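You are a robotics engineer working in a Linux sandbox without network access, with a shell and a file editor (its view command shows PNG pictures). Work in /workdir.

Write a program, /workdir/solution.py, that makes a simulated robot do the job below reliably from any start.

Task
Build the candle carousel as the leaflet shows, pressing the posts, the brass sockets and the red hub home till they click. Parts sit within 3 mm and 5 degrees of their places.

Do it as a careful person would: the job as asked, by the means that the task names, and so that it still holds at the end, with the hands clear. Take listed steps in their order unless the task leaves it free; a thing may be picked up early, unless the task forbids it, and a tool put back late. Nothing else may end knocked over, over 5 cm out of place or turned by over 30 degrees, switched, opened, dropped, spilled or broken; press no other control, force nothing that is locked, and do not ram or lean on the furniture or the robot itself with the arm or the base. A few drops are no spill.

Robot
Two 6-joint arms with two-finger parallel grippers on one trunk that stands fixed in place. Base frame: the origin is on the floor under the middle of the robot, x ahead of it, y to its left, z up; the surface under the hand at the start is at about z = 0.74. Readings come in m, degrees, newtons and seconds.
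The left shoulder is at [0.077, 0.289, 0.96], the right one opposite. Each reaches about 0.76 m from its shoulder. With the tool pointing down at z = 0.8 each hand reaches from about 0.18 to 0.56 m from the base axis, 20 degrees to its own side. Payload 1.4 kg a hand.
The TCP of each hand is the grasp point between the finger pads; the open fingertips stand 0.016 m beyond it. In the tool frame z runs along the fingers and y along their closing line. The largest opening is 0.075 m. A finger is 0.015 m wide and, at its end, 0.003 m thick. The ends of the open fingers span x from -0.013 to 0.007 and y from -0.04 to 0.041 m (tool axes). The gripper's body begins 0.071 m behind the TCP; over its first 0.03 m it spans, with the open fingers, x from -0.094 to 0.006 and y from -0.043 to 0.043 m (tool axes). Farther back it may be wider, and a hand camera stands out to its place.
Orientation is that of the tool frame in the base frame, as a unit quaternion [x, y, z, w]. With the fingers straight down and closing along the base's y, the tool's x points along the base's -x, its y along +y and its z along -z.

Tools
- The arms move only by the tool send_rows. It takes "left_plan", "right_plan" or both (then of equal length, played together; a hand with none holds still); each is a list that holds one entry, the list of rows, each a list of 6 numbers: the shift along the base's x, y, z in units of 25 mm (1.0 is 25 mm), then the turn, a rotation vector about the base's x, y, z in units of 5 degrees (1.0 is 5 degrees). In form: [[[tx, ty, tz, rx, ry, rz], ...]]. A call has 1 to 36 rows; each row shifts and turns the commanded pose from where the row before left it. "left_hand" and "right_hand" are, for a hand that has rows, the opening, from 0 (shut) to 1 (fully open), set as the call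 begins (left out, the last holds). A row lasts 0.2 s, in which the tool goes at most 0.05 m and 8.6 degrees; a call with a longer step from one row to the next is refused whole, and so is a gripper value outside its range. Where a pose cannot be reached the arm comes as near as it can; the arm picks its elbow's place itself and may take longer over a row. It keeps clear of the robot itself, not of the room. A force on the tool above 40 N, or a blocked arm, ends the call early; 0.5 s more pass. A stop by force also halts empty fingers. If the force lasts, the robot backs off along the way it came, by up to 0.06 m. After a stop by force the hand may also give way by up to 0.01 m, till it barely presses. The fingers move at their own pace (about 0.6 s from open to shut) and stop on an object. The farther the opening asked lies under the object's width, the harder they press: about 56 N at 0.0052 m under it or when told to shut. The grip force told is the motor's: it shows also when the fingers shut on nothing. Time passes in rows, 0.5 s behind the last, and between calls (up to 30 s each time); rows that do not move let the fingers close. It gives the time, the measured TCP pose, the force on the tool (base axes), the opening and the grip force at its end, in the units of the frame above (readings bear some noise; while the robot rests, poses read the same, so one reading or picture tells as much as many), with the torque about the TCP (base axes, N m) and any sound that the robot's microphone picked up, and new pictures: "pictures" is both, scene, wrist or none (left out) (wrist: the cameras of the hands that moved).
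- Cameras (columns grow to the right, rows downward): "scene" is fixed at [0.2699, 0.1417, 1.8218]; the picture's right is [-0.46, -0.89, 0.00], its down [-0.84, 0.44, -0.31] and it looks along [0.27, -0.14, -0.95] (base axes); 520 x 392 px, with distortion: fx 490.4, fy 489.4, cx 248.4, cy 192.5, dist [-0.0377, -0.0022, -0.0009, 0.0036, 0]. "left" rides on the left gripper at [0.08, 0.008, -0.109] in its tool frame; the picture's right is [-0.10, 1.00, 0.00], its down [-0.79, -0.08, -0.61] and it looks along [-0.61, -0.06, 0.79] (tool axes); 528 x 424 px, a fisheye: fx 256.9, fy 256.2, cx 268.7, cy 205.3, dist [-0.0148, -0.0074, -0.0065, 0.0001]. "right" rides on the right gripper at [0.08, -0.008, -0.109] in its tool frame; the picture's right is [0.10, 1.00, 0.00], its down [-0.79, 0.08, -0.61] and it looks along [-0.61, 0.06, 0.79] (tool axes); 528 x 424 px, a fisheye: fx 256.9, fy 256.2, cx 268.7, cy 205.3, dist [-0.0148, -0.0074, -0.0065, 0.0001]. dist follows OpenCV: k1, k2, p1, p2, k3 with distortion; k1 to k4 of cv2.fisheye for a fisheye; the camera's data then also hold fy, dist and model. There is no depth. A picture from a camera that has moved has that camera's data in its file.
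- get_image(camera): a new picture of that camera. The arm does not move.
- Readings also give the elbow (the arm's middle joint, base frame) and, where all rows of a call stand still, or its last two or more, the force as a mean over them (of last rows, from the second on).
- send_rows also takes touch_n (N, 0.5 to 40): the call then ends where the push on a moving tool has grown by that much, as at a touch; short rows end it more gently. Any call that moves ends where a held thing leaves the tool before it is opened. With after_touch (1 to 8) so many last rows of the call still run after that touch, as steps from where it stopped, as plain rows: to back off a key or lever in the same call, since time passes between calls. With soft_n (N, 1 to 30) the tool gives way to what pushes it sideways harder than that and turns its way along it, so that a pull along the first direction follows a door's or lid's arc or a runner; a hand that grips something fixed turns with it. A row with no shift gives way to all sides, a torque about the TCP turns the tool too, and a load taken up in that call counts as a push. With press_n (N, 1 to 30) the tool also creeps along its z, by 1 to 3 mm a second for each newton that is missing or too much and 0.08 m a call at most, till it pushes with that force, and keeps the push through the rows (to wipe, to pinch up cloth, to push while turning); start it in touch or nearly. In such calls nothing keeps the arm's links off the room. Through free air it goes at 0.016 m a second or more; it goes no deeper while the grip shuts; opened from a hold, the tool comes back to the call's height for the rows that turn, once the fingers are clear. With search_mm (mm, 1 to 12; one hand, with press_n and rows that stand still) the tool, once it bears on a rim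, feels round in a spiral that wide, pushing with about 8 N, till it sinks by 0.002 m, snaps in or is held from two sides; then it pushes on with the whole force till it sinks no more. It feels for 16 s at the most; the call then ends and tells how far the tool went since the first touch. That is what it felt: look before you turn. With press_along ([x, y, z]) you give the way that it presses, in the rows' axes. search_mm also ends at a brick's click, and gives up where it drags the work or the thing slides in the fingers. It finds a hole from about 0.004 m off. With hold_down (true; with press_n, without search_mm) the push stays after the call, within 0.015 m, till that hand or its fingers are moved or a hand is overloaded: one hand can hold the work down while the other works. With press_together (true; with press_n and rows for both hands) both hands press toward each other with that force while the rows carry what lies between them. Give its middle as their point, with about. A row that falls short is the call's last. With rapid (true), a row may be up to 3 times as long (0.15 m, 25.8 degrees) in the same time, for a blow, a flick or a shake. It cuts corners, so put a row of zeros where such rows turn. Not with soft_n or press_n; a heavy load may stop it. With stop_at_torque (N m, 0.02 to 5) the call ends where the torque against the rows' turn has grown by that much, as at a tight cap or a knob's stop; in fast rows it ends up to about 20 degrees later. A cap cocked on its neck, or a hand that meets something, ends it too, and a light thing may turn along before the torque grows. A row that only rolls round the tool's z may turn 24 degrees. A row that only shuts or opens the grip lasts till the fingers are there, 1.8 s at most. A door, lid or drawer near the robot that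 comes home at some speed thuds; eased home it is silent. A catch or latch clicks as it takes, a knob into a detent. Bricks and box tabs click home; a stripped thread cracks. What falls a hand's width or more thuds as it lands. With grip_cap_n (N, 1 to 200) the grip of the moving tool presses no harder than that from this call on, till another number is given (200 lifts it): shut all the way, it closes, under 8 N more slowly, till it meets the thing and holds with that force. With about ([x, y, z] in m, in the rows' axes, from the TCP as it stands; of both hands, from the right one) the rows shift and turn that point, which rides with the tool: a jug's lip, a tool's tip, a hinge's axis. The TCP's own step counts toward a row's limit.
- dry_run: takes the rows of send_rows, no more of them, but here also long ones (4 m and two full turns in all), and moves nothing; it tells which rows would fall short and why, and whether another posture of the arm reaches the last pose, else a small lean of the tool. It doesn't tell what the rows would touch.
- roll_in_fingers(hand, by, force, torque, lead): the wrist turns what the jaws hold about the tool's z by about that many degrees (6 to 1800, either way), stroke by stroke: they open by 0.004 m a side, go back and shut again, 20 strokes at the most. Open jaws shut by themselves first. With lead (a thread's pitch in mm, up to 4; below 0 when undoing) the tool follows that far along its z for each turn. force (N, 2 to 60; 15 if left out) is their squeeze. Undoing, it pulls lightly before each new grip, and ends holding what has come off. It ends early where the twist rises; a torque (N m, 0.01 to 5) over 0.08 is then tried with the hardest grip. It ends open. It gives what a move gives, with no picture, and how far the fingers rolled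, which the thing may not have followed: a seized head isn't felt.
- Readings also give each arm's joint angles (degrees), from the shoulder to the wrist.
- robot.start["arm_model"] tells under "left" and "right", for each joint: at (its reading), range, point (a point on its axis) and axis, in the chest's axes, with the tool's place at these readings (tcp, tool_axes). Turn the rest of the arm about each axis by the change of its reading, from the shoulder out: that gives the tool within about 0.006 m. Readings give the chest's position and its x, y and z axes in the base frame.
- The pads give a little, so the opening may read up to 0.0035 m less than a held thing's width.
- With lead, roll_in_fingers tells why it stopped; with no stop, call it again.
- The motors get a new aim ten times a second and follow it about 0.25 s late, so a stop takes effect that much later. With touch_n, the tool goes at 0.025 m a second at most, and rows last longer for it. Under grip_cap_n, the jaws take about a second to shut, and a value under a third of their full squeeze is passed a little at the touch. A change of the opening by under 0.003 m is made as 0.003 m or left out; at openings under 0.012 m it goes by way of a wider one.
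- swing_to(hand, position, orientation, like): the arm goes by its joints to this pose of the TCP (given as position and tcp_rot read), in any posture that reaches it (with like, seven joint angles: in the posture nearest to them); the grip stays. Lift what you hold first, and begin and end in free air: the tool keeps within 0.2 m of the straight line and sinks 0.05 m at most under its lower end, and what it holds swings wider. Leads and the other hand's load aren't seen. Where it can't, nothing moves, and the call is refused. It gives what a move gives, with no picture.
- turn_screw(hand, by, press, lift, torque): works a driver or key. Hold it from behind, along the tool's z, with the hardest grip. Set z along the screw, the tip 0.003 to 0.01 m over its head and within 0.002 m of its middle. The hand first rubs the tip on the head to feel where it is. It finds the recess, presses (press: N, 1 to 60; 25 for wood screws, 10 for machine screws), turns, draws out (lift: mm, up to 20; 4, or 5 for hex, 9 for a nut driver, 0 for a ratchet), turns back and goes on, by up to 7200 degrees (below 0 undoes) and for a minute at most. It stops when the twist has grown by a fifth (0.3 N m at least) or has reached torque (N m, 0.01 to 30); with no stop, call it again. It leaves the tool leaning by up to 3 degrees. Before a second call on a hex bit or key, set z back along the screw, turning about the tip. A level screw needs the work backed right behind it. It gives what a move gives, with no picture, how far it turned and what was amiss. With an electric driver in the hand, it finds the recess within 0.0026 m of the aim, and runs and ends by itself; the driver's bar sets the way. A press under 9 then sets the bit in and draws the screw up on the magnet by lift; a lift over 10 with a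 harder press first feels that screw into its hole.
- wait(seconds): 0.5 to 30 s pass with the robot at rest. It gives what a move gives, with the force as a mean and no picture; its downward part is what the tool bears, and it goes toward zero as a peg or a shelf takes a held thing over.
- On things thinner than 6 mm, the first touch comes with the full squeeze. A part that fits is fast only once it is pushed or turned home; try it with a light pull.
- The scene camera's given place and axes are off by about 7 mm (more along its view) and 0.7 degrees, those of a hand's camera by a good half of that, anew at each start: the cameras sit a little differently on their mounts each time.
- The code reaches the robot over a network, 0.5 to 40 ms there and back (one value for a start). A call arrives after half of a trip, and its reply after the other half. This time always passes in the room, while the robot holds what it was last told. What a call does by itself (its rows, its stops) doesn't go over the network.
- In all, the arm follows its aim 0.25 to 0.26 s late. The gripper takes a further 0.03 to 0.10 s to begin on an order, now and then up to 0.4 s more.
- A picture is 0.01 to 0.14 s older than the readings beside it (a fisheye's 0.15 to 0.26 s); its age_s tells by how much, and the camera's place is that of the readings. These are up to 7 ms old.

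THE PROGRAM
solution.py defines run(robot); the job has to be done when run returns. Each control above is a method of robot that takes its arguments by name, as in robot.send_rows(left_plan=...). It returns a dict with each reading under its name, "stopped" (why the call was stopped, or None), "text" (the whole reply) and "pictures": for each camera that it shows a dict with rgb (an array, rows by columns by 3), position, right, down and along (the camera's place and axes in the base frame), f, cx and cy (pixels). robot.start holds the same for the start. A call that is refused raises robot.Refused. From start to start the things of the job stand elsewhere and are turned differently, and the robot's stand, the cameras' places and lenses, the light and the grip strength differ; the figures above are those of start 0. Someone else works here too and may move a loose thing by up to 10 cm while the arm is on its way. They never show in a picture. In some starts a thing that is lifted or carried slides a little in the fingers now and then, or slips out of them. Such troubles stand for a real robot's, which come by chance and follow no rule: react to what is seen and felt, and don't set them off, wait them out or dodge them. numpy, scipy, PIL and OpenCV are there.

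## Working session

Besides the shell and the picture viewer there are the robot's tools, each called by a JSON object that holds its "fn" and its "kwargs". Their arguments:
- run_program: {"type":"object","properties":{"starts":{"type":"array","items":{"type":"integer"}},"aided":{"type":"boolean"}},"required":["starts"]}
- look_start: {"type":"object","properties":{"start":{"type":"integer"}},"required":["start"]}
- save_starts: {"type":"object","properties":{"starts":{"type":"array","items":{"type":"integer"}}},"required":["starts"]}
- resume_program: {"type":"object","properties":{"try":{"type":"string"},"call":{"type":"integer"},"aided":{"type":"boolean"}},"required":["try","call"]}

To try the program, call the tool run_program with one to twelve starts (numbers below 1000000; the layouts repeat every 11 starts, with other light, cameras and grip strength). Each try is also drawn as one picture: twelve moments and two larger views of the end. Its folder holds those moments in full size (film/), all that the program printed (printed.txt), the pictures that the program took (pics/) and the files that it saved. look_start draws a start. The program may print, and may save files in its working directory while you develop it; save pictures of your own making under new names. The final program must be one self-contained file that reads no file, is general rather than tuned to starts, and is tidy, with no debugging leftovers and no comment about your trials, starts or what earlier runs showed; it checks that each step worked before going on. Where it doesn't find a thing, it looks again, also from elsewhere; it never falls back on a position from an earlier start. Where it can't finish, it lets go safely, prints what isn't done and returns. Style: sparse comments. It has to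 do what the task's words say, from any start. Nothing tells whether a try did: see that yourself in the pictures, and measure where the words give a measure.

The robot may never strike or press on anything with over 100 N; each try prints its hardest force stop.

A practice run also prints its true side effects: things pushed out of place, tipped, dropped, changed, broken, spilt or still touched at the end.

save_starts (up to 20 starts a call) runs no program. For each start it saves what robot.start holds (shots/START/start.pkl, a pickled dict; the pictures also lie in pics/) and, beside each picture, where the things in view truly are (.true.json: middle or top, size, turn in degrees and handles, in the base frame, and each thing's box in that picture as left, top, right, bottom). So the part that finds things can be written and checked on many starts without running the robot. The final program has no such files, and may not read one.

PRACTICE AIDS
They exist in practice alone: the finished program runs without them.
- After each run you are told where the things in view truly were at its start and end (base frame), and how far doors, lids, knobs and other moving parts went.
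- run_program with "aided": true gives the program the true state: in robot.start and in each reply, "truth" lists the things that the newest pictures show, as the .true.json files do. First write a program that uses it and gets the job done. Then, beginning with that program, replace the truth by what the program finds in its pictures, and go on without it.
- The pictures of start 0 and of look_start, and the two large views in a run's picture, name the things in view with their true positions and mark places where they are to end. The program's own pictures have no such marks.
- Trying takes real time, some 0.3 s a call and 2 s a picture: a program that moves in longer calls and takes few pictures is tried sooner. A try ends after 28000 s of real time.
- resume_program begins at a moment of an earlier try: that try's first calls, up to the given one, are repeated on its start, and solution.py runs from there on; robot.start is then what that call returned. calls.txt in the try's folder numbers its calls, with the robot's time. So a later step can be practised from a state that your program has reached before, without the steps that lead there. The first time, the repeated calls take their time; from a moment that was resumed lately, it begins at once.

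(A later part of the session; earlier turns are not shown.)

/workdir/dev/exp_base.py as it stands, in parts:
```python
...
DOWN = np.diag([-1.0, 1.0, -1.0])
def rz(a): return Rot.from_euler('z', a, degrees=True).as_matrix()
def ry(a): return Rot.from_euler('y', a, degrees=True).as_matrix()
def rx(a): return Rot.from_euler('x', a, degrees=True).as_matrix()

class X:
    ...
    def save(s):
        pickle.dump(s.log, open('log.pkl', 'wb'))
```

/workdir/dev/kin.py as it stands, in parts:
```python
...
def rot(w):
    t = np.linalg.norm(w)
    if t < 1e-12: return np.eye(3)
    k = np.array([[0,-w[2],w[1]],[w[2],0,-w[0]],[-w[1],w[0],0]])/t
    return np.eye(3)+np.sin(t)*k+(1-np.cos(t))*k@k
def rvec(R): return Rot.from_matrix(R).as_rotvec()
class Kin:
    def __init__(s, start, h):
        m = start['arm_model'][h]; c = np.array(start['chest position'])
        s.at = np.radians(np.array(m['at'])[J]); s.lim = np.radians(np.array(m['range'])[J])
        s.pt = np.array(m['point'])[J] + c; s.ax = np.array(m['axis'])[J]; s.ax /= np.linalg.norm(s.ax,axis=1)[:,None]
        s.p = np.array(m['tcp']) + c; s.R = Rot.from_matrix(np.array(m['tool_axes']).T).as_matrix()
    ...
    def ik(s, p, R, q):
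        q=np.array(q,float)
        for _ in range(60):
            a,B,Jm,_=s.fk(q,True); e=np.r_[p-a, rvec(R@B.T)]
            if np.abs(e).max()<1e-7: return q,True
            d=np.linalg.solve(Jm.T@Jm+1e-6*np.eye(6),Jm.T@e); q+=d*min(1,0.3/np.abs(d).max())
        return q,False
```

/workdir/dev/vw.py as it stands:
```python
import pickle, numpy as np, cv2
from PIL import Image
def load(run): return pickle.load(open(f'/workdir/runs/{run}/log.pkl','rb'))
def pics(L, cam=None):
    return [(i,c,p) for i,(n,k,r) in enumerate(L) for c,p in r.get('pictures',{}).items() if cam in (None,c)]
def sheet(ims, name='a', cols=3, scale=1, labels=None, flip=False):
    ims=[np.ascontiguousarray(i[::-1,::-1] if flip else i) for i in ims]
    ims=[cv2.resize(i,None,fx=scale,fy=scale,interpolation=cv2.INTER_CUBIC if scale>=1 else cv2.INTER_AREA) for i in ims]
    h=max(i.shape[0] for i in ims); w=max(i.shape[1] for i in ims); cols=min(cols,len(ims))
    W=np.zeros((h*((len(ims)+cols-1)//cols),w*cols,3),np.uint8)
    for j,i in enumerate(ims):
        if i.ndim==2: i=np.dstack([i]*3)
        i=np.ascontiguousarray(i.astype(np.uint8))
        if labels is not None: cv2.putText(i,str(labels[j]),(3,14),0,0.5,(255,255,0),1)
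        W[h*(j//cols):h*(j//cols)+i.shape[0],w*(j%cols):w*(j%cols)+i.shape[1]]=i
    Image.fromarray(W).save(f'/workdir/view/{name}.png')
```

View /workdir/view/a.png

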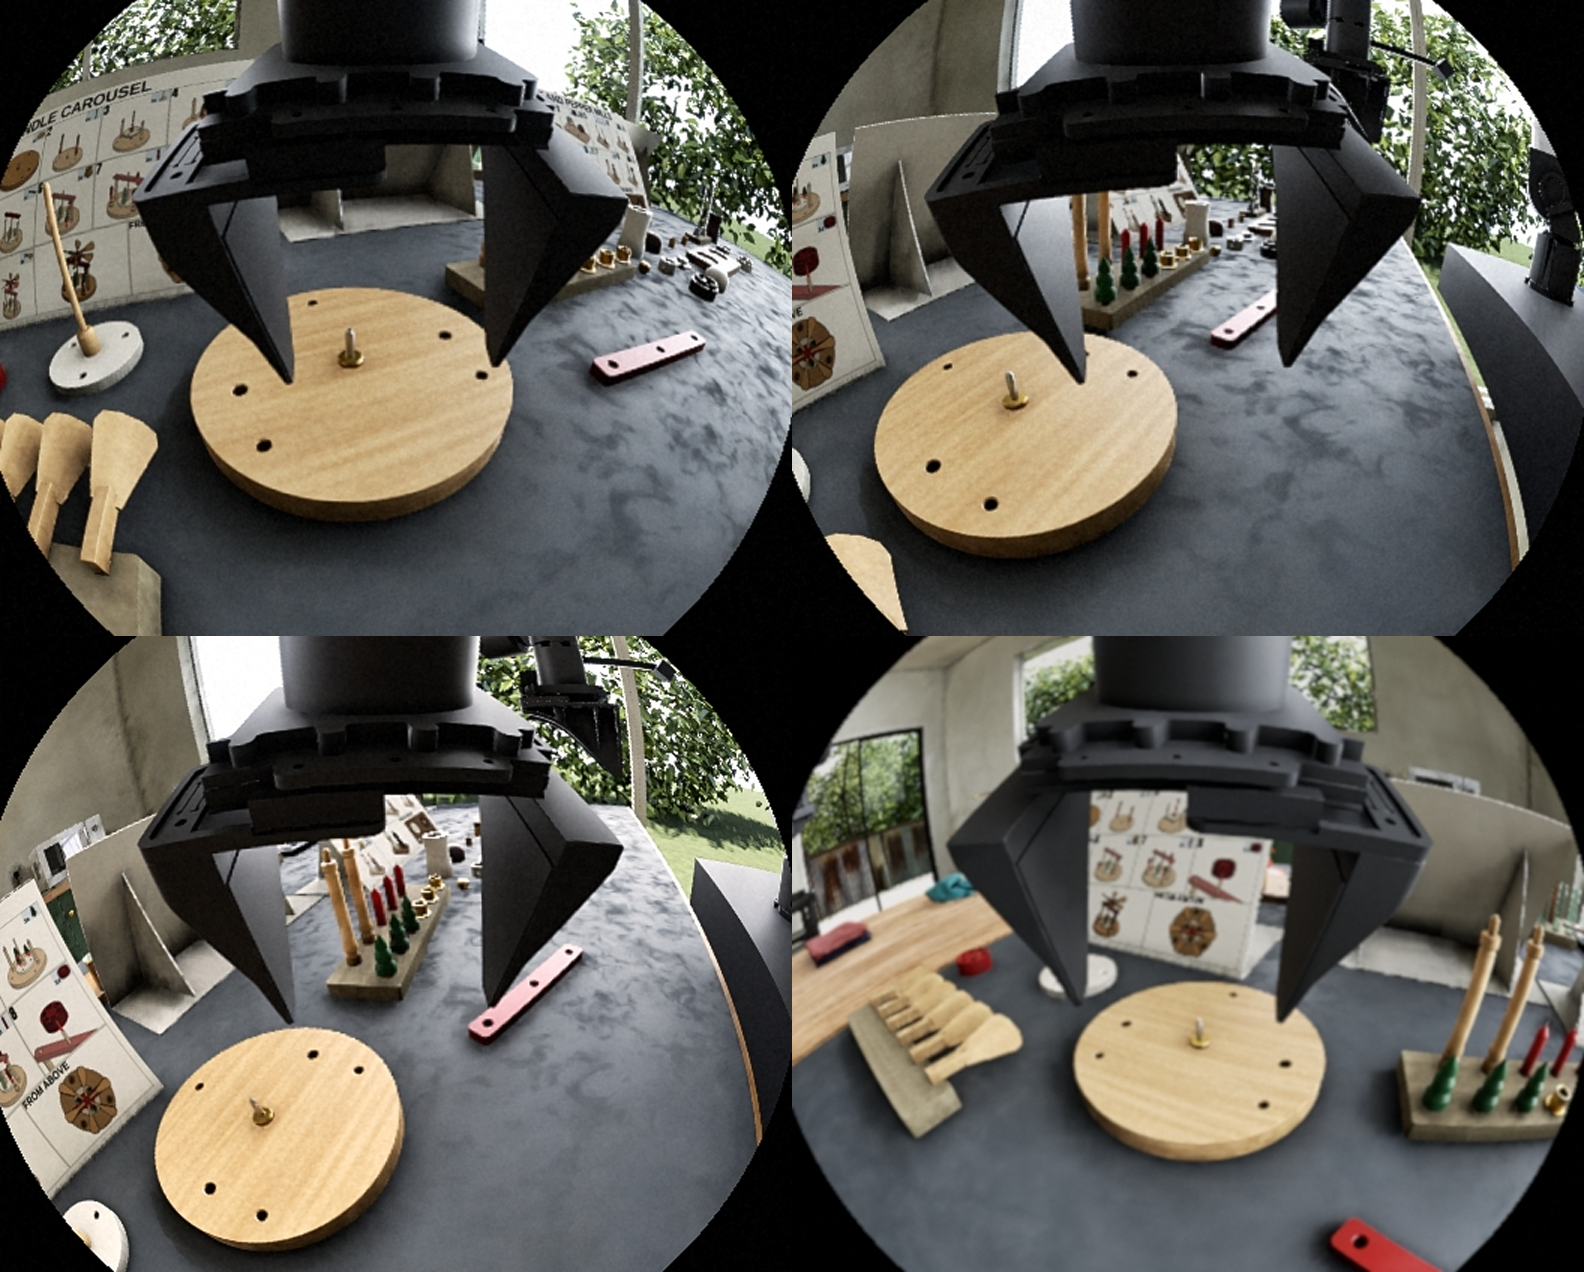

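```bash
cd /workdir; cat > dev/sfm.py <<'EOF'
import sys; sys.path.insert(0,'/workdir/dev')
from kin import *
from vw import *
import scipy.sparse as sp, scipy.sparse.linalg as spl
def bearing(p, uv):
    x=(uv[:,0]-p['cx'])/p['f']; y=(uv[:,1]-p['cy'])/p['fy']; td=np.hypot(x,y)+1e-12; k=p['dist']; t=td.copy()
    for _ in range(12): t2=t*t; t=td/(1+t2*(k[0]+t2*(k[1]+t2*(k[2]+t2*k[3]))))
    return np.c_[x/td*np.sin(t),y/td*np.sin(t),np.cos(t)]
def campose(p):
    return np.array(p['position']), Rot.from_matrix(np.c_[p['right'],p['down'],p['along']]).as_matrix()
def skew(v):
    Z=np.zeros(len(v)); return np.stack([np.c_[Z,-v[:,2],v[:,1]],np.c_[v[:,2],Z,-v[:,0]],np.c_[-v[:,1],v[:,0],Z]],1)
def sfm(P):
    sift=cv2.SIFT_create(contrastThreshold=0.02); F=[]
    masks={}
    for c in ('left','right'):
        st=np.array([cv2.cvtColor(p['rgb'],cv2.COLOR_RGB2GRAY) for i,cc,p in P if cc==c])
        if len(st)==0: continue
        m=(np.percentile(st,85,axis=0)>85).astype(np.uint8); m[300:,150:380]=0
        m=cv2.erode(cv2.morphologyEx(m,cv2.MORPH_CLOSE,np.ones((5,5))),np.ones((9,9))); masks[c]=m
    for i,c,p in P:
        g=cv2.cvtColor(p['rgb'],cv2.COLOR_RGB2GRAY); kp,d=sift.detectAndCompute(g,masks[c])
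        uv=np.array([k.pt for k in kp])-0.25; d=np.sqrt(d/d.sum(1,keepdims=True))
        F.append((uv,bearing(p,uv),d.astype(np.float32)))
    C=[campose(p) for i,c,p in P]; n=len(P)
    par={}
    def find(a):
        while par.setdefault(a,a)!=a: par[a]=par[par[a]]; a=par[a]
        return a
    for a in range(n):
        for b in range(a):
            S=F[a][2]@F[b][2].T; j=S.argmax(1); s=np.partition(S,-2,axis=1)[:,-2:]
            ok=(np.sqrt(np.maximum(2-2*s[:,1],0))<0.72*np.sqrt(2-2*s[:,0]))&(S.argmax(0)[j]==np.arange(len(j)))
            ia=np.nonzero(ok)[0]; ib=j[ia]
            if len(ia)<20: continue
            A=F[a][1][ia];B=F[b][1][ib]
            E,m=cv2.findEssentialMat(A[:,:2]/A[:,2:],B[:,:2]/B[:,2:],np.eye(3),cv2.USAC_MAGSAC,0.999,0.005)
            if m is None or m.sum()<18: continue
            for x,y in zip(ia[m.ravel()>0],ib[m.ravel()>0]): par[find((a,x))]=find((b,y))
    T={}
    for k in list(par): T.setdefault(find(k),[]).append(k)
    T=[t for t in T.values() if len(t)>=3 and len({a for a,_ in t})==len(t)]
    ci=np.array([a for t in T for a,_ in t]); pi=np.array([j for j,t in enumerate(T) for _ in t]); ob=np.array([F[a][1][x] for t in T for a,x in t])
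    c=np.array([x[0] for x in C]); R=np.array([x[1] for x in C]); c0=c.copy();R0=R.copy()
    first=np.array([t[0][0] for t in T]); anchor=c[first].copy(); d=np.array([R[t[0][0]]@F[t[0][0]][1][t[0][1]] for t in T]); rho=np.where(d[:,2]<-0.05,-d[:,2]/(anchor[:,2]-0.76),0.5)
    e1=np.cross(ob,[0.01,1,0.02]); e1/=np.linalg.norm(e1,axis=1)[:,None]; Tn=np.stack([e1,np.cross(ob,e1)],1)
    m=len(T)
    for it in range(30):
        v=d[pi]+rho[pi,None]*(anchor[pi]-c[ci]); nv=np.linalg.norm(v,axis=1); M=Tn@R[ci].transpose(0,2,1)/nv[:,None,None]*257
        r=np.einsum('nij,nj->ni',M,v); sc=max(0.5,20*0.6**it); w=1/np.sqrt(1+(r**2).sum(1)/sc**2)
        Jc=np.concatenate([-M*rho[pi,None,None],M@skew(v)],2)
        b1=np.cross(d,[0.01,0.02,1]); b1/=np.linalg.norm(b1,axis=1)[:,None]; b2=np.cross(d,b1)
        Jp=M@np.stack([b1[pi],b2[pi],anchor[pi]-c[ci]],2)
        Jall=np.concatenate([Jc,Jp],2)*w[:,None,None]/0.4; cols=np.concatenate([ci[:,None]*6+np.arange(6),6*n+pi[:,None]*3+np.arange(3)],1)
        A=sp.csr_matrix((Jall.ravel(),(np.repeat(np.arange(2*len(ci)),9),np.repeat(cols,2,0).ravel())),shape=(2*len(ci),6*n+3*m))
        pw=np.r_[np.tile([1/0.03**2]*3+[1/0.3**2]*3,n),np.tile([1,1,1.0],m)]
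        pr=np.r_[np.c_[c-c0,Rot.from_matrix(R@R0.transpose(0,2,1)).as_rotvec()].ravel(),np.zeros(3*m)]
        x=-spl.spsolve((A.T@A+sp.diags(pw)).tocsc(),A.T@(r*w[:,None]/0.4).ravel()+pw*pr)
        xc=x[:6*n].reshape(n,6); xp=x[6*n:].reshape(m,3)
        c+=xc[:,:3]; R=Rot.from_rotvec(xc[:,3:]).as_matrix()@R; d=d+b1*xp[:,:1]+b2*xp[:,1:2]; nd=np.linalg.norm(d,axis=1); d/=nd[:,None]; rho=(rho+xp[:,2])/nd
    print('tracks',m,'obs',len(ci),'median res',np.median(np.linalg.norm(r,axis=1)),'per cam min',np.bincount(ci[w>0.5],minlength=n).min())
    return c,R,anchor+d/rho[:,None],np.bincount(ci[w>0.5],minlength=n)
if __name__=='__main__':
  for run in sys.argv[1:]:
    L=load(run); P=[x for x in pics(L) if x[1]!='scene' and x[0]>0]
    out={}
    for h in ('left','right'):
        Q=[x for x in P if x[1]==h]; c,R,X,cnt=sfm(Q); out[h]=([x[0] for x in Q],c,R,X,cnt)
    pickle.dump(out,open(f'/workdir/runs/{run}/sfm.pkl','wb'))
EOF
time python3 dev/sfm.py 004_start0 004_start13
cat > dev/an2.py <<'EOF'
from sfm import *
from scipy.optimize import least_squares
np.set_printoptions(precision=2,suppress=True,linewidth=170)
def gtau(K,q):
    p,R,Jm,P=K.fk(q,True); A=Jm[3:].T
    coms=[(1,(P[1]+P[2])/2,1.4),(2,(P[2]+P[3])/2,1.0),(3,(P[3]+P[4])/2,0.45),(4,(P[4]+P[5])/2,0.35),(5,p+R@[-0.04,0,-0.1],0.8)]
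    t=np.zeros(6)
    for l,c,m in coms:
        for j in range(l+1): t[j]+=A[j]@np.cross(c-P[j],[0,0,-9.81*m])
    return t
for run in sys.argv[1:]:
    L=load(run); S=pickle.load(open(f'/workdir/runs/{run}/sfm.pkl','rb'))
    for h in ('left','right'):
        K=Kin(L[0][2],h); idx,c,R,X,cnt=S[h]
        q=np.array([np.radians(np.array(L[i][2][h+'_joint angles'])[J]) for i in idx]); qc=np.array([L[i][1]['qc'] for i in idx])
        cp=[campose(L[i][2]['pictures'][h]) for i in idx]
        fk=[K.fk(x) for x in q]; mt=np.mean([B.T@(a[0]-p) for a,(p,B) in zip(cp,fk)],0); mR=Rot.from_matrix([B.T@a[1] for a,(p,B) in zip(cp,fk)]).mean().as_matrix()
        q=np.array([K.ik(a[0]-a[1]@mR.T@mt,a[1]@mR.T,x)[0] if x[2]>0.6 else x for a,x in zip(cp,q)])
        G=np.array([gtau(K,x) for x in q])
        for model in ('off','off+sag','off+sag+lash'):
            def res(x):
                out=[]
                for i in range(len(q)):
                    qq=q[i]+x[:6]
                    if 'sag' in model: qq=qq+x[19:25]*G[i]
                    if 'lash' in model: qq=qq+x[25:31]*np.clip((qc[i]-q[i])/0.005,-1,1)
                    p,B=K.fk(qq); pc=p+B@(mt+x[6:9]); Rc=B@rot(x[9:12])@mR
                    W=rot(x[15:18]); cc=c.mean(0)+W@(c[i]-c.mean(0))*(1+x[18])+x[12:15]
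                    out.append(np.r_[(pc-cc)*1000,np.degrees(rvec(Rc@(W@R[i]).T))*5]*(cnt[i]>15))
                return np.r_[np.ravel(out),x[:6]/0.08,x[6:9]/0.008,x[9:12]/0.015,x[12:15]/0.03,x[15:19]/0.3,x[19:25]/0.03,x[25:31]/0.03]
            s=least_squares(res,np.zeros(31),loss='soft_l1'); r=s.fun[:6*len(q)].reshape(-1,6); x=s.x
            print(run,h,model,'rms mm',r[:,:3].std(0),'deg',r[:,3:].std(0)/5)
        print('   off',np.degrees(x[:6]),'mount',x[6:9]*1000,np.degrees(x[9:12]),'scale %.3f'%x[18],'\n   sag deg/Nm',np.degrees(x[19:25]),'lash',np.degrees(x[25:31]),'meanG',G.mean(0))
EOF
cd dev; time python3 an2.py 004_start0 004_start13
```

```text
tracks 2008 obs 11031 median res 238.75339680993025 per cam min 0
tracks 2126 obs 16074 median res 144.2540187530846 per cam min 0
tracks 1923 obs 11070 median res 105.88076916088127 per cam min 13
tracks 1732 obs 12580 median res 168.9538304315186 per cam min 0
004_start0 left off rms mm [0. 0. 0.] deg [0. 0. 0.]
004_start0 left off+sag rms mm [0. 0. 0.] deg [0. 0. 0.]
004_start0 left off+sag+lash rms mm [0. 0. 0.] deg [0. 0. 0.]
   off [0. 0. 0. 0. 0. 0.] mount [0. 0. 0.] [0. 0. 0.] scale 0.000 
   sag deg/Nm [0. 0. 0. 0. 0. 0.] lash [0. 0. 0. 0. 0. 0.] meanG [ 0.   10.66  5.71  0.67  0.01 -0.  ]
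004_start0 right off rms mm [21.19  2.18  6.32] deg [0.12 0.19 0.14]
004_start0 right off+sag rms mm [21.09  2.15  6.22] deg [0.09 0.2  0.12]
004_start0 right off+sag+lash rms mm [20.83  2.05  6.15] deg [0.07 0.2  0.08]
   off [-32.09 -20.91 -79.71  97.36  -3.66  -6.18] mount [-63.57 -93.59 -62.4 ] [ 2.05 -0.48  0.14] scale 0.000 
   sag deg/Nm [-0.   -0.18  0.57  1.16  0.59  0.06] lash [-0.17  0.02 -0.08 -0.06 -0.2  -0.15] meanG [ 0.    9.27  5.69  0.7   0.01 -0.  ]
004_start13 left off rms mm [32.68  2.59  8.52] deg [0.26 0.27 0.43]
004_start13 left off+sag rms mm [32.45  2.54  8.34] deg [0.21 0.27 0.36]
004_start13 left off+sag+lash rms mm [32.46  2.54  8.39] deg [0.2  0.26 0.29]
   off [-39.66 -48.95 -37.26  96.7    0.24   0.1 ] mount [-128.1     0.36  -61.97] [ 0.11 -0.28 -0.02] scale 0.000 
   sag deg/Nm [-0.   -0.06 -1.75  2.45  2.18 -0.08] lash [-0.09 -0.11  0.    0.07 -0.14 -0.24] meanG [ 0.   11.63  5.79  0.7   0.02 -0.  ]
004_start13 right off rms mm [0. 0. 0.] deg [0. 0. 0.]
004_start13 right off+sag rms mm [0. 0. 0.] deg [0. 0. 0.]
004_start13 right off+sag+lash rms mm [0. 0. 0.] deg [0. 0. 0.]
   off [0. 0. 0. 0. 0. 0.] mount [0. 0. 0.] [0. 0. 0.] scale 0.000 
   sag deg/Nm [0. 0. 0. 0. 0. 0.] lash [0. 0. 0. 0. 0. 0.] meanG [ 0.   10.69  5.79  0.71  0.01 -0.  ]
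real	4m18.848s
user	5m33.735s
sys	0m14.194s

real	2m24.334s
user	2m24.043s
sys	0m0.308s
```

```bash
cd /workdir; export OMP_NUM_THREADS=1 OPENBLAS_NUM_THREADS=1; python3 - <<'EOF'
s=open('dev/sfm.py').read()
a=s.index("    m=len(T)\n"); b=s.index("    print('tracks'")
s=s[:a]+'''    m=len(T)
    def resid(c,R,d,rho):
        v=d[pi]+rho[pi,None]*(anchor[pi]-c[ci]); nv=np.linalg.norm(v,axis=1); M=Tn@R[ci].transpose(0,2,1)/nv[:,None,None]*257
        return v,M,np.einsum('nij,nj->ni',M,v)
    rho=np.clip(rho,0.3,6); lam=1e-2
    for it in range(60):
        v,M,r=resid(c,R,d,rho); sc=max(0.5,8*0.85**it); w=1/np.sqrt(1+(r**2).sum(1)/sc**2); sg=max(0.4,sc/2)
        Jc=np.concatenate([-M*rho[pi,None,None],M@skew(v)],2)*w[:,None,None]/sg
        b1=np.cross(d,[0.01,0.02,1]); b1/=np.linalg.norm(b1,axis=1)[:,None]; b2=np.cross(d,b1)
        Jp=M@np.stack([b1[pi],b2[pi],anchor[pi]-c[ci]],2)*w[:,None,None]/sg; rr=r*w[:,None]/sg
        U=np.zeros((n,6,6)); np.add.at(U,ci,Jc.transpose(0,2,1)@Jc); V=np.zeros((m,3,3)); np.add.at(V,pi,Jp.transpose(0,2,1)@Jp); V+=np.diag([1,1,0.5])
        gc=np.zeros((n,6)); np.add.at(gc,ci,np.einsum('nij,ni->nj',Jc,rr)); gp=np.zeros((m,3)); np.add.at(gp,pi,np.einsum('nij,ni->nj',Jp,rr))
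        W=np.zeros((m,n,6,3)); W[pi,ci]=Jc.transpose(0,2,1)@Jp; W=W.reshape(m,6*n,3)
        pw=np.tile([1/(0.0002 if it<8 else 0.003 if it<25 else 0.006)**2]*3+[1/0.05**2]*3,n)
        pr=np.c_[c-c0,Rot.from_matrix(R@R0.transpose(0,2,1)).as_rotvec()].ravel()
        Vi=np.linalg.inv(V); Y=W@Vi
        import scipy.linalg as sl
        S=sl.block_diag(*U)+np.diag(pw)-Y.transpose(1,0,2).reshape(6*n,-1)@W.transpose(1,0,2).reshape(6*n,-1).T
        xc=-np.linalg.solve(S,gc.ravel()+pw*pr-np.einsum('mij,mj->i',Y,gp)); xp=-np.einsum('mij,mj->mi',Vi,gp+np.einsum('mij,i->mj',W,xc)); xc=xc.reshape(n,6)
        xp[:,:2]=np.clip(xp[:,:2],-0.1,0.1); xp[:,2]=np.clip(xp[:,2],-1,1)
        c=c+xc[:,:3]; R=Rot.from_rotvec(xc[:,3:]).as_matrix()@R; d=d+b1*xp[:,:1]+b2*xp[:,1:2]; nd=np.linalg.norm(d,axis=1); d/=nd[:,None]; rho=np.clip((rho+xp[:,2])/nd,1e-3,12)
'''+s[b:]
open('dev/sfm.py','w').write(s)
s=open('dev/an2.py').read()
s=s.replace("s=least_squares(res,np.zeros(31),loss='soft_l1')","s=least_squares(res,np.zeros(31),loss='soft_l1',x_scale=0.01,max_nfev=12)")
open('dev/an2.py','w').write(s)
EOF
time python3 dev/sfm.py 004_start0 004_start13; cd dev; time python3 an2.py 004_start0 004_start13
```

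```text
tracks 2008 obs 11031 median res 0.21298356014668188 per cam min 260
tracks 2126 obs 16074 median res 0.26074587574890185 per cam min 178
tracks 1923 obs 11070 median res 0.19499454714511438 per cam min 251
tracks 1732 obs 12580 median res 0.26300027008629256 per cam min 112
004_start0 left off rms mm [0.61 0.54 0.39] deg [0.14 0.12 0.25]
004_start0 left off+sag rms mm [0.59 0.55 0.39] deg [0.11 0.11 0.22]
004_start0 left off+sag+lash rms mm [0.39 0.27 0.23] deg [0.04 0.06 0.08]
   off [ 0.29 -0.31 -0.13 -1.51  1.8   2.79] mount [-2.66  3.48  2.04] [-0.12 -0.52  0.45] scale 0.139 
   sag deg/Nm [0.   0.03 0.12 0.14 1.1  0.02] lash [-0.18 -0.05 -0.   -0.07 -0.16 -0.14] meanG [ 0.   10.66  5.71  0.67  0.01 -0.  ]
004_start0 right off rms mm [0.44 0.5  0.27] deg [0.13 0.09 0.21]
004_start0 right off+sag rms mm [0.54 0.56 0.65] deg [0.14 0.08 0.2 ]
004_start0 right off+sag+lash rms mm [0.61 0.47 0.54] deg [0.06 0.05 0.08]
   off [-2.3   0.14 -0.74 -2.25 -1.55 -3.14] mount [-0.56 -4.18 -4.27] [-0.31 -0.65 -2.28] scale 0.238 
   sag deg/Nm [-0.    0.03  0.16  0.13  0.66  0.01] lash [-0.16 -0.02  0.04 -0.07 -0.15 -0.07] meanG [ 0.    9.27  5.69  0.7   0.01 -0.  ]
004_start13 left off rms mm [0.66 0.74 0.66] deg [0.16 0.13 0.24]
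004_start13 left off+sag rms mm [0.61 0.75 0.63] deg [0.12 0.12 0.19]
004_start13 left off+sag+lash rms mm [0.22 0.38 0.23] deg [0.06 0.06 0.06]
   off [ 0.31 -0.53 -0.19  1.68 -0.55  0.5 ] mount [-2.34  1.85 -2.35] [ 0.19 -0.24 -0.07] scale 0.061 
   sag deg/Nm [0.   0.07 0.03 0.37 0.73 0.04] lash [-0.2  -0.1  -0.   -0.09 -0.18 -0.15] meanG [ 0.   11.63  5.79  0.7   0.02 -0.  ]
004_start13 right off rms mm [0.47 0.78 0.48] deg [0.13 0.13 0.23]
004_start13 right off+sag rms mm [0.45 0.77 0.46] deg [0.12 0.13 0.22]
004_start13 right off+sag+lash rms mm [0.33 0.53 0.27] deg [0.06 0.06 0.12]
   off [ 0.05  0.55 -0.23  0.73  0.06 -1.86] mount [-2.    0.59 -1.27] [-0.26 -0.32 -0.06] scale 0.115 
   sag deg/Nm [0.   0.05 0.07 0.3  0.49 0.07] lash [-0.21 -0.09 -0.01 -0.05 -0.16 -0.1 ] meanG [ 0.   10.69  5.79  0.71  0.01 -0.  ]
real	1m43.479s
user	1m47.596s
sys	0m3.302s

real	0m52.918s
user	0m52.643s
sys	0m0.209s
```

{"fn": "save_starts", "kwargs": {"starts": [11,12,13,14,15,16,17,18,19,20,21,22,23,24,25,26,27,28,29,30]}}

```text
shots/11: start.pkl, pics/000_scene.true.json, pics/000_right.true.json, pics/000_left.true.json
shots/12: start.pkl, pics/000_scene.true.json, pics/000_right.true.json, pics/000_left.true.json
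shots/13: start.pkl, pics/000_scene.true.json, pics/000_right.true.json, pics/000_left.true.json
shots/14: start.pkl, pics/000_scene.true.json, pics/000_right.true.json, pics/000_left.true.json
shots/15: start.pkl, pics/000_scene.true.json, pics/000_right.true.json, pics/000_left.true.json
shots/16: start.pkl, pics/000_scene.true.json, pics/000_right.true.json, pics/000_left.true.json
shots/17: start.pkl, pics/000_scene.true.json, pics/000_right.true.json, pics/000_left.true.json
shots/18: start.pkl, pics/000_scene.true.json, pics/000_right.true.json, pics/000_left.true.json
shots/19: start.pkl, pics/000_scene.true.json, pics/000_right.true.json, pics/000_left.true.json
shots/20: start.pkl, pics/000_scene.true.json, pics/000_right.true.json, pics/000_left.true.json
shots/21: start.pkl, pics/000_scene.true.json, pics/000_right.true.json, pics/000_left.true.json
shots/22: start.pkl, pics/000_scene.true.json, pics/000_right.true.json, pics/000_left.true.json
shots/23: start.pkl, pics/000_scene.true.json, pics/000_right.true.json, pics/000_left.true.json
shots/24: start.pkl, pics/000_scene.true.json, pics/000_right.true.json, pics/000_left.true.json
shots/25: start.pkl, pics/000_scene.true.json, pics/000_right.true.json, pics/000_left.true.json
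shots/26: start.pkl, pics/000_scene.true.json, pics/000_right.true.json, pics/000_left.true.json
shots/27: start.pkl, pics/000_scene.true.json, pics/000_right.true.json, pics/000_left.true.json
shots/28: start.pkl, pics/000_scene.true.json, pics/000_right.true.json, pics/000_left.true.json
shots/29: start.pkl, pics/000_scene.true.json, pics/000_right.true.json, pics/000_left.true.json
shots/30: start.pkl, pics/000_scene.true.json, pics/000_right.true.json, pics/000_left.true.json
```

```bash
cd /workdir
python3 -c "
import sys; sys.path.insert(0,'dev')
from vw import *
ims=[];lab=[]
for s in range(31):
    d=pickle.load(open(f'shots/{s}/start.pkl','rb')); o=[]
    for c in ('left','right'):
        p=d['pictures'][c]; g=cv2.cvtColor(p['rgb'],cv2.COLOR_RGB2GRAY).astype(np.float32)
        a=np.hypot(*np.gradient(cv2.GaussianBlur(g,(0,0),0.6)))[60:360,100:430]; b=np.hypot(*np.gradient(cv2.GaussianBlur(g,(0,0),2)))[60:360,100:430]
        o.append('%s %.2f f%.1f %.1f %.1f'%(c[0],np.percentile(a,99.5)/np.percentile(b,99.5),p['f'],p['cx'],p['cy']))
        if s in (1,2,3,4,5,7,8,9,12,17,23,28) and c=='right': ims.append(p['rgb'][120:340,100:480]); lab.append(s)
    print(s,*o,end=' | ' if s%2==0 else '\n')
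sheet(ims,cols=4,labels=lab,flip=True)
"
```

```text
0 l 2.13 f256.9 268.7 205.3 r 1.74 f256.9 268.7 205.3 | 1 l 1.82 f256.9 268.7 205.3 r 2.01 f256.9 268.7 205.3
2 l 2.01 f256.9 268.7 205.3 r 2.27 f256.9 268.7 205.3 | 3 l 1.89 f256.9 268.7 205.3 r 2.25 f256.9 268.7 205.3
4 l 1.68 f256.9 268.7 205.3 r 1.88 f256.9 268.7 205.3 | 5 l 2.29 f256.9 268.7 205.3 r 2.07 f256.9 268.7 205.3
6 l 1.90 f256.9 268.7 205.3 r 2.38 f256.9 268.7 205.3 | 7 l 1.99 f256.9 268.7 205.3 r 2.09 f256.9 268.7 205.3
8 l 2.28 f256.9 268.7 205.3 r 2.22 f256.9 268.7 205.3 | 9 l 1.99 f256.9 268.7 205.3 r 1.84 f256.9 268.7 205.3
10 l 2.00 f256.9 268.7 205.3 r 1.69 f256.9 268.7 205.3 | 11 l 1.89 f256.9 268.7 205.3 r 2.03 f256.9 268.7 205.3
12 l 1.84 f256.9 268.7 205.3 r 2.16 f256.9 268.7 205.3 | 13 l 2.24 f256.9 268.7 205.3 r 1.75 f256.9 268.7 205.3
14 l 1.83 f256.9 268.7 205.3 r 1.94 f256.9 268.7 205.3 | 15 l 1.78 f256.9 268.7 205.3 r 1.69 f256.9 268.7 205.3
16 l 2.21 f256.9 268.7 205.3 r 2.19 f256.9 268.7 205.3 | 17 l 1.69 f256.9 268.7 205.3 r 2.02 f256.9 268.7 205.3
18 l 2.20 f256.9 268.7 205.3 r 2.22 f256.9 268.7 205.3 | 19 l 2.03 f256.9 268.7 205.3 r 2.06 f256.9 268.7 205.3
20 l 2.19 f256.9 268.7 205.3 r 2.02 f256.9 268.7 205.3 | 21 l 2.03 f256.9 268.7 205.3 r 2.16 f256.9 268.7 205.3
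22 l 2.29 f256.9 268.7 205.3 r 2.05 f256.9 268.7 205.3 | 23 l 2.04 f256.9 268.7 205.3 r 2.34 f256.9 268.7 205.3
24 l 1.92 f256.9 268.7 205.3 r 2.34 f256.9 268.7 205.3 | 25 l 2.16 f256.9 268.7 205.3 r 1.90 f256.9 268.7 205.3
26 l 1.96 f256.9 268.7 205.3 r 1.84 f256.9 268.7 205.3 | 27 l 1.69 f256.9 268.7 205.3 r 2.32 f256.9 268.7 205.3
28 l 2.31 f256.9 268.7 205.3 r 2.15 f256.9 268.7 205.3 | 29 l 2.15 f256.9 268.7 205.3 r 1.73 f256.9 268.7 205.3
30 l 2.11 f256.9 268.7 205.3 r 1.85 f256.9 268.7 205.3 | 
```

View /workdir/view/a.png

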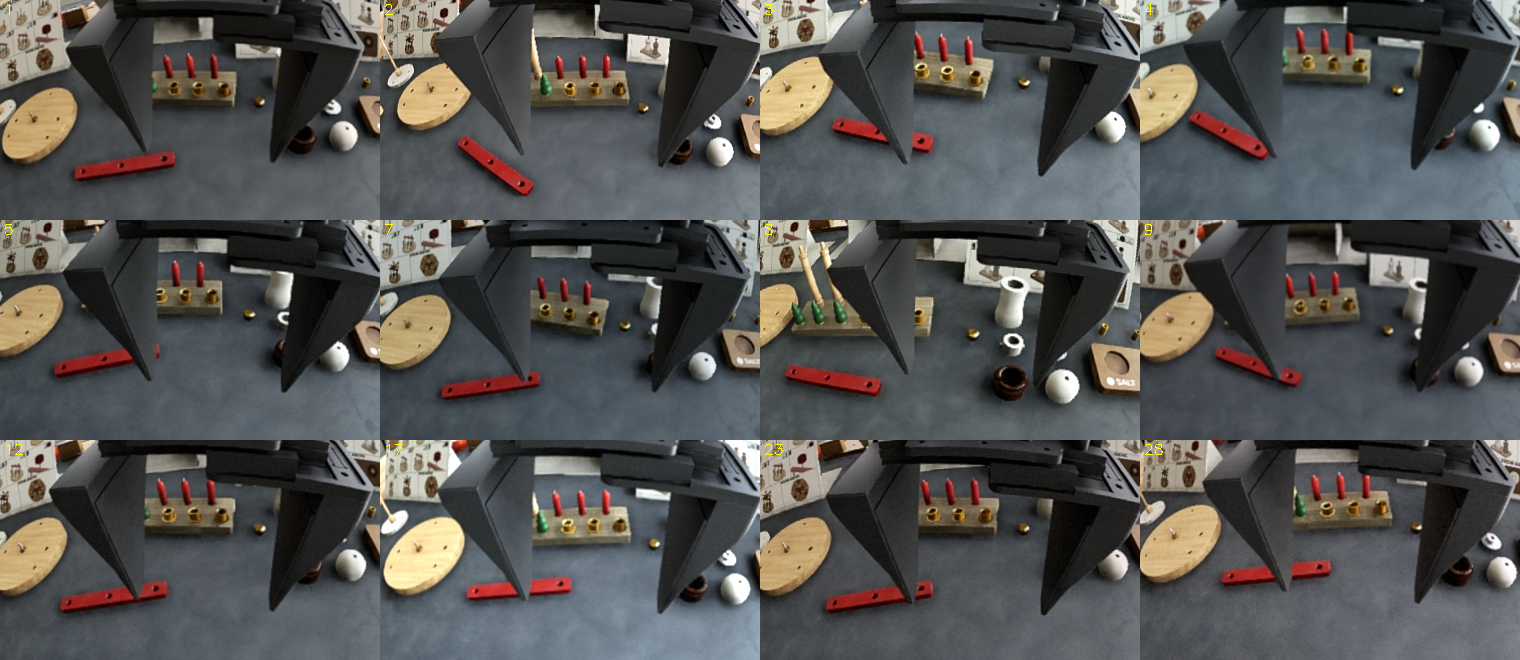

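```bash
cd /workdir; sed -i "s/^        print(h, 'cmd'.*$/        pass/" dev/exp_base.py; cat > dev/exp3.py <<'EOF'
def tool(p, h, pitch, yaw=0, roll=0):
    az = np.degrees(np.arctan2(p[1] - (0.3 if h == 'left' else -0.3), p[0] - 0.06))
    return rz(az + yaw) @ ry(-pitch) @ rx(roll) @ DOWN
QN = np.radians([0, 30, 80, 50, 90, 0])
def reach(K, p, R):
    q, ok = K.ik(np.array(p), R, QN)
    return ok and np.all(q > K.lim[:, 0] + 0.08) and np.all(q < K.lim[:, 1] - 0.08) and q[2] > 0.35
def run(robot):
    x = X(robot)
    K = {h: Kin(robot.start, h) for h in ('left', 'right')}
    def go(h, p, pitch, yaw=0, pic=True, **k):
        p = np.array(p); R = tool(p, h, pitch, yaw)
        if not reach(K[h], p, R): print('skip', h, p.round(2), pitch, yaw); return
        if pic: k.setdefault('pictures', 'wrist')
        r = x.go(h, p, R, still=3, **k); x.log[-1][1]['qc'] = K[h].ik(np.array(p), R, QN)[0]
        if r['stopped'] or 'reach' in r['text']: print('stop', h, p, r['stopped'])
    T = lambda n: np.array([t['centre'] for t in robot.start['truth'] if t['name'] == n]) * [1, 1, 0]
    B = T('carousel base')[0]; tr = T('fir tree'); ca = T('small candle'); po = T('turned post')[0]; bar = T('cross bar')[0]; tt = T('turntable')[0]; va = T('vane')
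    tr = tr[np.argsort(-tr[:, 1])]; ca = ca[np.argsort(-ca[:, 1])]; va = va[np.argsort(va[:, 1])]
    go('left', [0.33, 0.33, 0.97], 10)
    h = 'right'
    go(h, [0.36, -0.35, 0.96], 10)
    for o in (0.75, 0.5, 0.25, 0.0, 1.0): go(h, [0.36, -0.35, 0.96], 10, right_hand=o)
    for pt, yw in ((5, 0), (25, 40), (25, -40), (0, 80)): go(h, bar + [0, 0, 0.80], pt, yw)
    so = tr[2] + (tr[2] - tr[1]) * 2
    go(h, so + [-0.1, 0, 0.86], 20)
    for pt, yw, z in ((10, 0, 0.86), (30, 30, 0.84), (45, 0, 0.83), (35, -30, 0.84)): go(h, so + [-0.01, 0, z], pt, yw)
    go(h, ca[1] + [0, 0, 0.86], 45)
    go(h, ca[1] + [0, 0, 0.86], 30, 20)
    go(h, tr[1] + [-0.04, 0, 0.87], 30)
    go(h, tr[1] + [-0.02, 0, 0.85], 50)
    go(h, tr[1] + [-0.04, 0, 0.85], 40, -30)
    go(h, po + [-0.08, 0, 0.96], 45)
    go(h, po + [0.0, 0.02, 0.955], 45)
    go(h, B + [-0.1, -0.1, 0.95], 25)
    go(h, B + [0, 0, 0.86], 10)
    go(h, B + [0, 0, 0.83], 45)
    go(h, B + [-0.03, -0.06, 0.90], 30, 0)
    h = 'left'
    for o in (0.75, 0.5, 0.25, 0.0, 1.0): go(h, [0.33, 0.33, 0.97], 10, left_hand=o)
    go(h, B + [-0.02, 0.13, 0.90], 45, -35)
    go(h, B + [-0.0, 0.10, 0.93], 45, -30)
    go('right', B + [-0.03, -0.06, 0.90], 30, 0, right_hand=0.0)
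    go(h, B + [-0.0, 0.10, 0.93], 45, -30)
    go('right', B + [-0.03, -0.06, 0.93], 45, 30, right_hand=1.0)
    go('right', [0.3, -0.35, 0.96], 10, pic=False)
    go(h, B + [0, 0, 0.85], 35)
    go(h, B + [-0.1, 0.1, 0.9], 25)
    for i, pt, yw, z in ((0, 10, 0, 0.85), (1, 30, -50, 0.83), (1, 30, 50, 0.83), (3, 45, 0, 0.84), (3, 0, 0, 0.85), (5, 40, -80, 0.84), (4, 10, -80, 0.85), (0, 40, 80, 0.84)): go(h, va[i] + [0, 0, z], pt, yw)
    go(h, [0.52, 0.31, 0.86], 20)
    go(h, [0.57, 0.33, 0.82], 20)
    go(h, [0.57, 0.33, 0.83], 45)
    go(h, tt + [-0.07, 0.03, 0.86], 35)
    go(h, tt + [-0.07, 0.03, 0.96], 35)
    go(h, tt + [0, 0, 0.96], 45)
    go(h, [0.33, 0.33, 0.97], 10)
    x.save()
EOF
cat dev/exp_base.py dev/kin.py dev/exp3.py > solution.py
```

```text
(no output)
```

{"fn": "run_program", "kwargs": {"starts": [28], "aided": true}}

```text
start 28: the program ran to its end; ended at 126 s after 55 calls; force stops 0; side effects: none; picture: runs/006_start28/film.png
truly, at the start (base frame, m): carousel base middle [0.464, -0.04, 0.765], turned -84.0 degrees; turntable middle [0.586, 0.194, 0.825], turned -92.0 degrees; fir tree middle [0.517, -0.234, 0.785], turned 8.0 degrees; small candle middle [0.585, -0.351, 0.782], turned 8.0 degrees; fir tree middle [0.523, -0.284, 0.785], turned 8.0 degrees; small candle middle [0.592, -0.401, 0.782], turned 8.0 degrees; fir tree middle [0.53, -0.333, 0.785], turned 8.0 degrees; small candle middle [0.598, -0.45, 0.782], turned 8.0 degrees; cross bar middle [0.397, -0.315, 0.746], turned -78.0 degrees; vane middle [0.388, 0.38, 0.766], turned 6.0 degrees; vane middle [0.393, 0.336, 0.766], turned 6.0 degrees; vane middle [0.398, 0.291, 0.766], turned 6.0 degrees; vane middle [0.403, 0.246, 0.766],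 turned 6.0 degrees; vane middle [0.409, 0.201, 0.766], turned 6.0 degrees; vane middle [0.414, 0.157, 0.766], turned 6.0 degrees; turned post middle [0.571, -0.252, 0.828], turned 8.0 degrees
truly, at the end (base frame, m): carousel base middle [0.39, -0.07, 0.765], turned -85.0 degrees; turntable middle [0.586, 0.194, 0.825], turned -92.0 degrees; fir tree middle [0.517, -0.234, 0.785], turned 8.0 degrees; small candle middle [0.585, -0.351, 0.782], turned 8.0 degrees; fir tree middle [0.523, -0.284, 0.785], turned 8.0 degrees; small candle middle [0.592, -0.401, 0.782], turned 8.0 degrees; fir tree middle [0.53, -0.333, 0.785], turned 7.0 degrees; small candle middle [0.598, -0.45, 0.782], turned 8.0 degrees; cross bar middle [0.397, -0.315, 0.746], turned -78.0 degrees; vane middle [0.388, 0.38, 0.766], turned 6.0 degrees; vane middle [0.393, 0.336, 0.766], turned 6.0 degrees; vane middle [0.398, 0.291, 0.766], turned 6.0 degrees; vane middle [0.403, 0.246, 0.766], turned 6.0 degrees; vane middle [0.409, 0.201, 0.766], turned 6.0 degrees; vane middle [0.414, 0.157, 0.766], turned 6.0 degrees; turned post middle [0.571, -0.252, 0.828], turned 8.0 degrees
```

```bash
cd /workdir; cat runs/006_start28/printed.txt; python3 -c "
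import sys; sys.path.insert(0,'dev')
from vw import *
L=load('006_start28'); P=[x for x in pics(L) if x[1]!='scene']
prev=None
for i,(n,k,r) in enumerate(L):
    b=[t['centre'] for t in r.get('truth',[]) if t['name']=='carousel base']
    if b and b!=prev: print(i,r['clock'],b,r['right_position'],r['left_position']); prev=b
sheet([p['rgb'] for i,c,p in P[2:]],cols=8,scale=0.38,flip=True,labels=[f'{i}{c[0]}' for i,c,p in P[2:]])
"; (OMP_NUM_THREADS=1 python3 dev/sfm.py 006_start28 > /tmp/sfm.log 2>&1 &)
```

```text
0 0.0 [[0.464, -0.04, 0.765]] [0.2441, -0.4805, 0.9576] [0.3143, 0.1109, 0.9847]
25 56.7 [[0.411, -0.061, 0.765]] [0.4691, -0.0439, 0.8682] [0.3279, 0.3294, 0.9666]
26 59.0 [[0.39, -0.07, 0.765]] [0.4634, -0.0467, 0.815] [0.3279, 0.3294, 0.9667]
```

View /workdir/view/a.png

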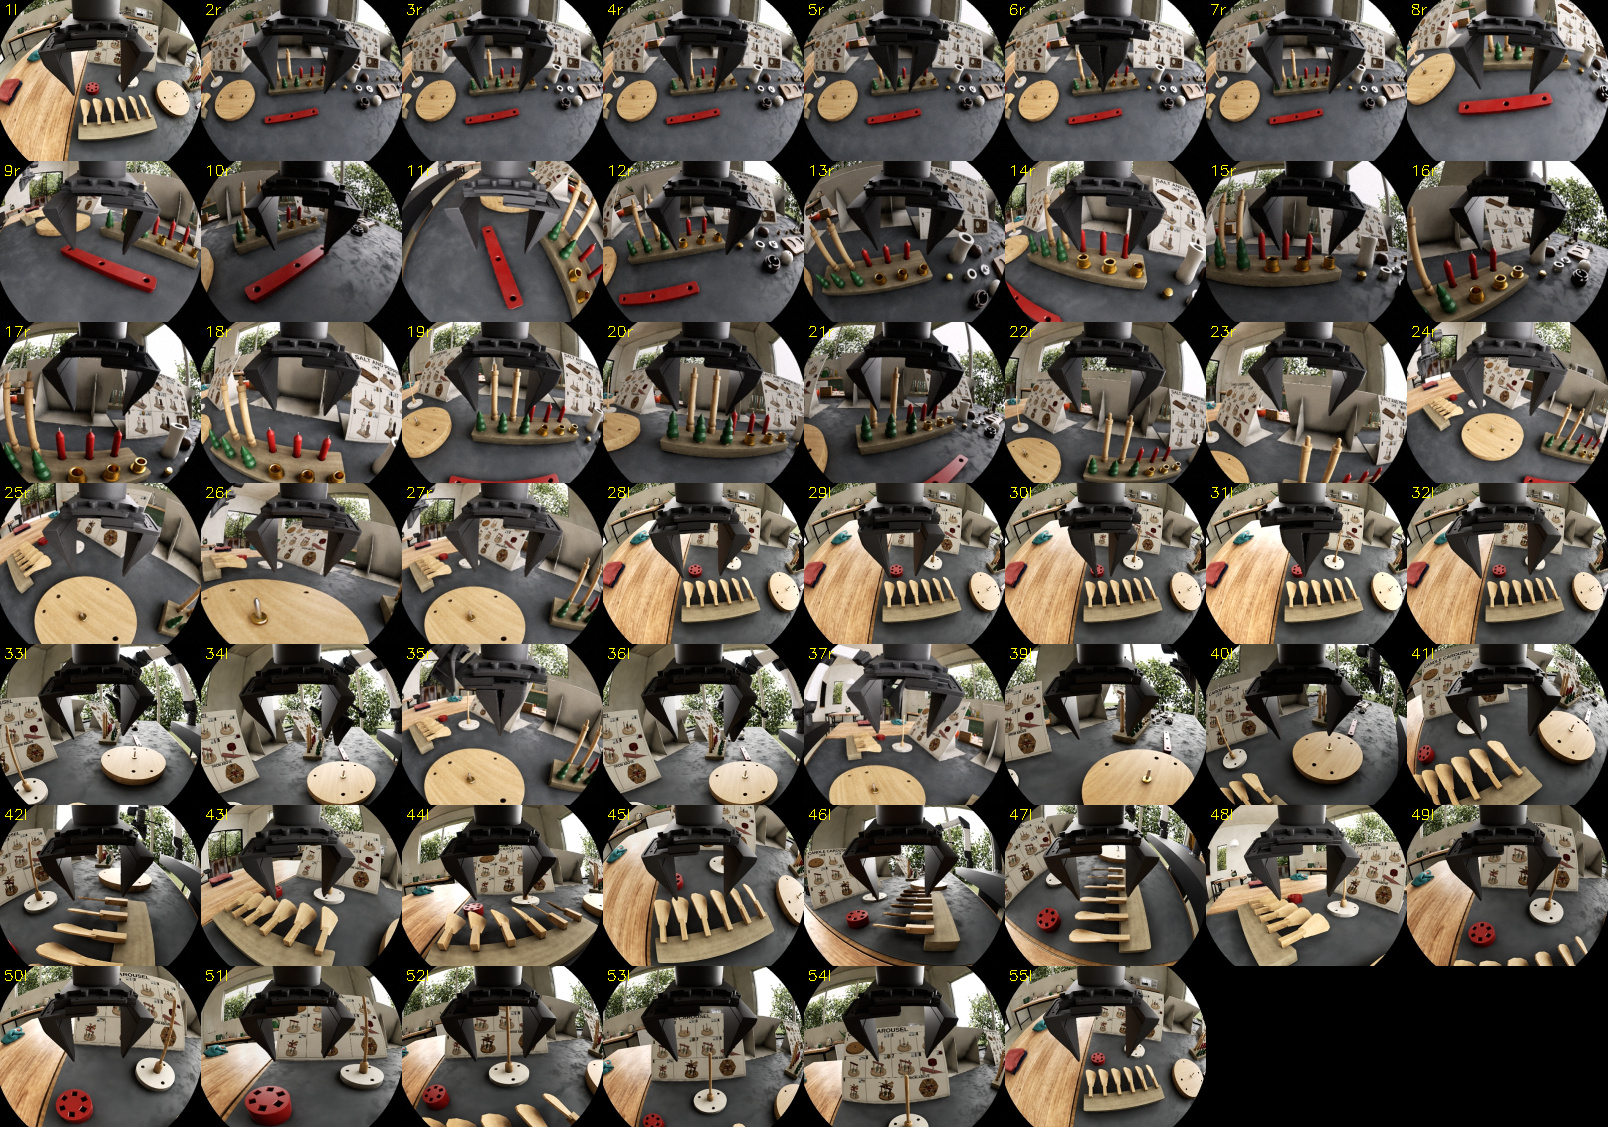

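```bash
cd /workdir; python3 -c "
import sys; sys.path.insert(0,'dev')
from vw import *
L=load('006_start28'); g=lambda i:list(L[i][2]['pictures'].values())[0]['rgb'][::-1,::-1]
c=lambda i,x,y:g(i)[y:y+200,x:x+264]
sheet([c(14,110,180),c(20,130,130),c(46,130,200),c(47,180,220),c(51,60,220),c(42,80,220)],cols=2,scale=3)
"
```

```text
(no output)
```

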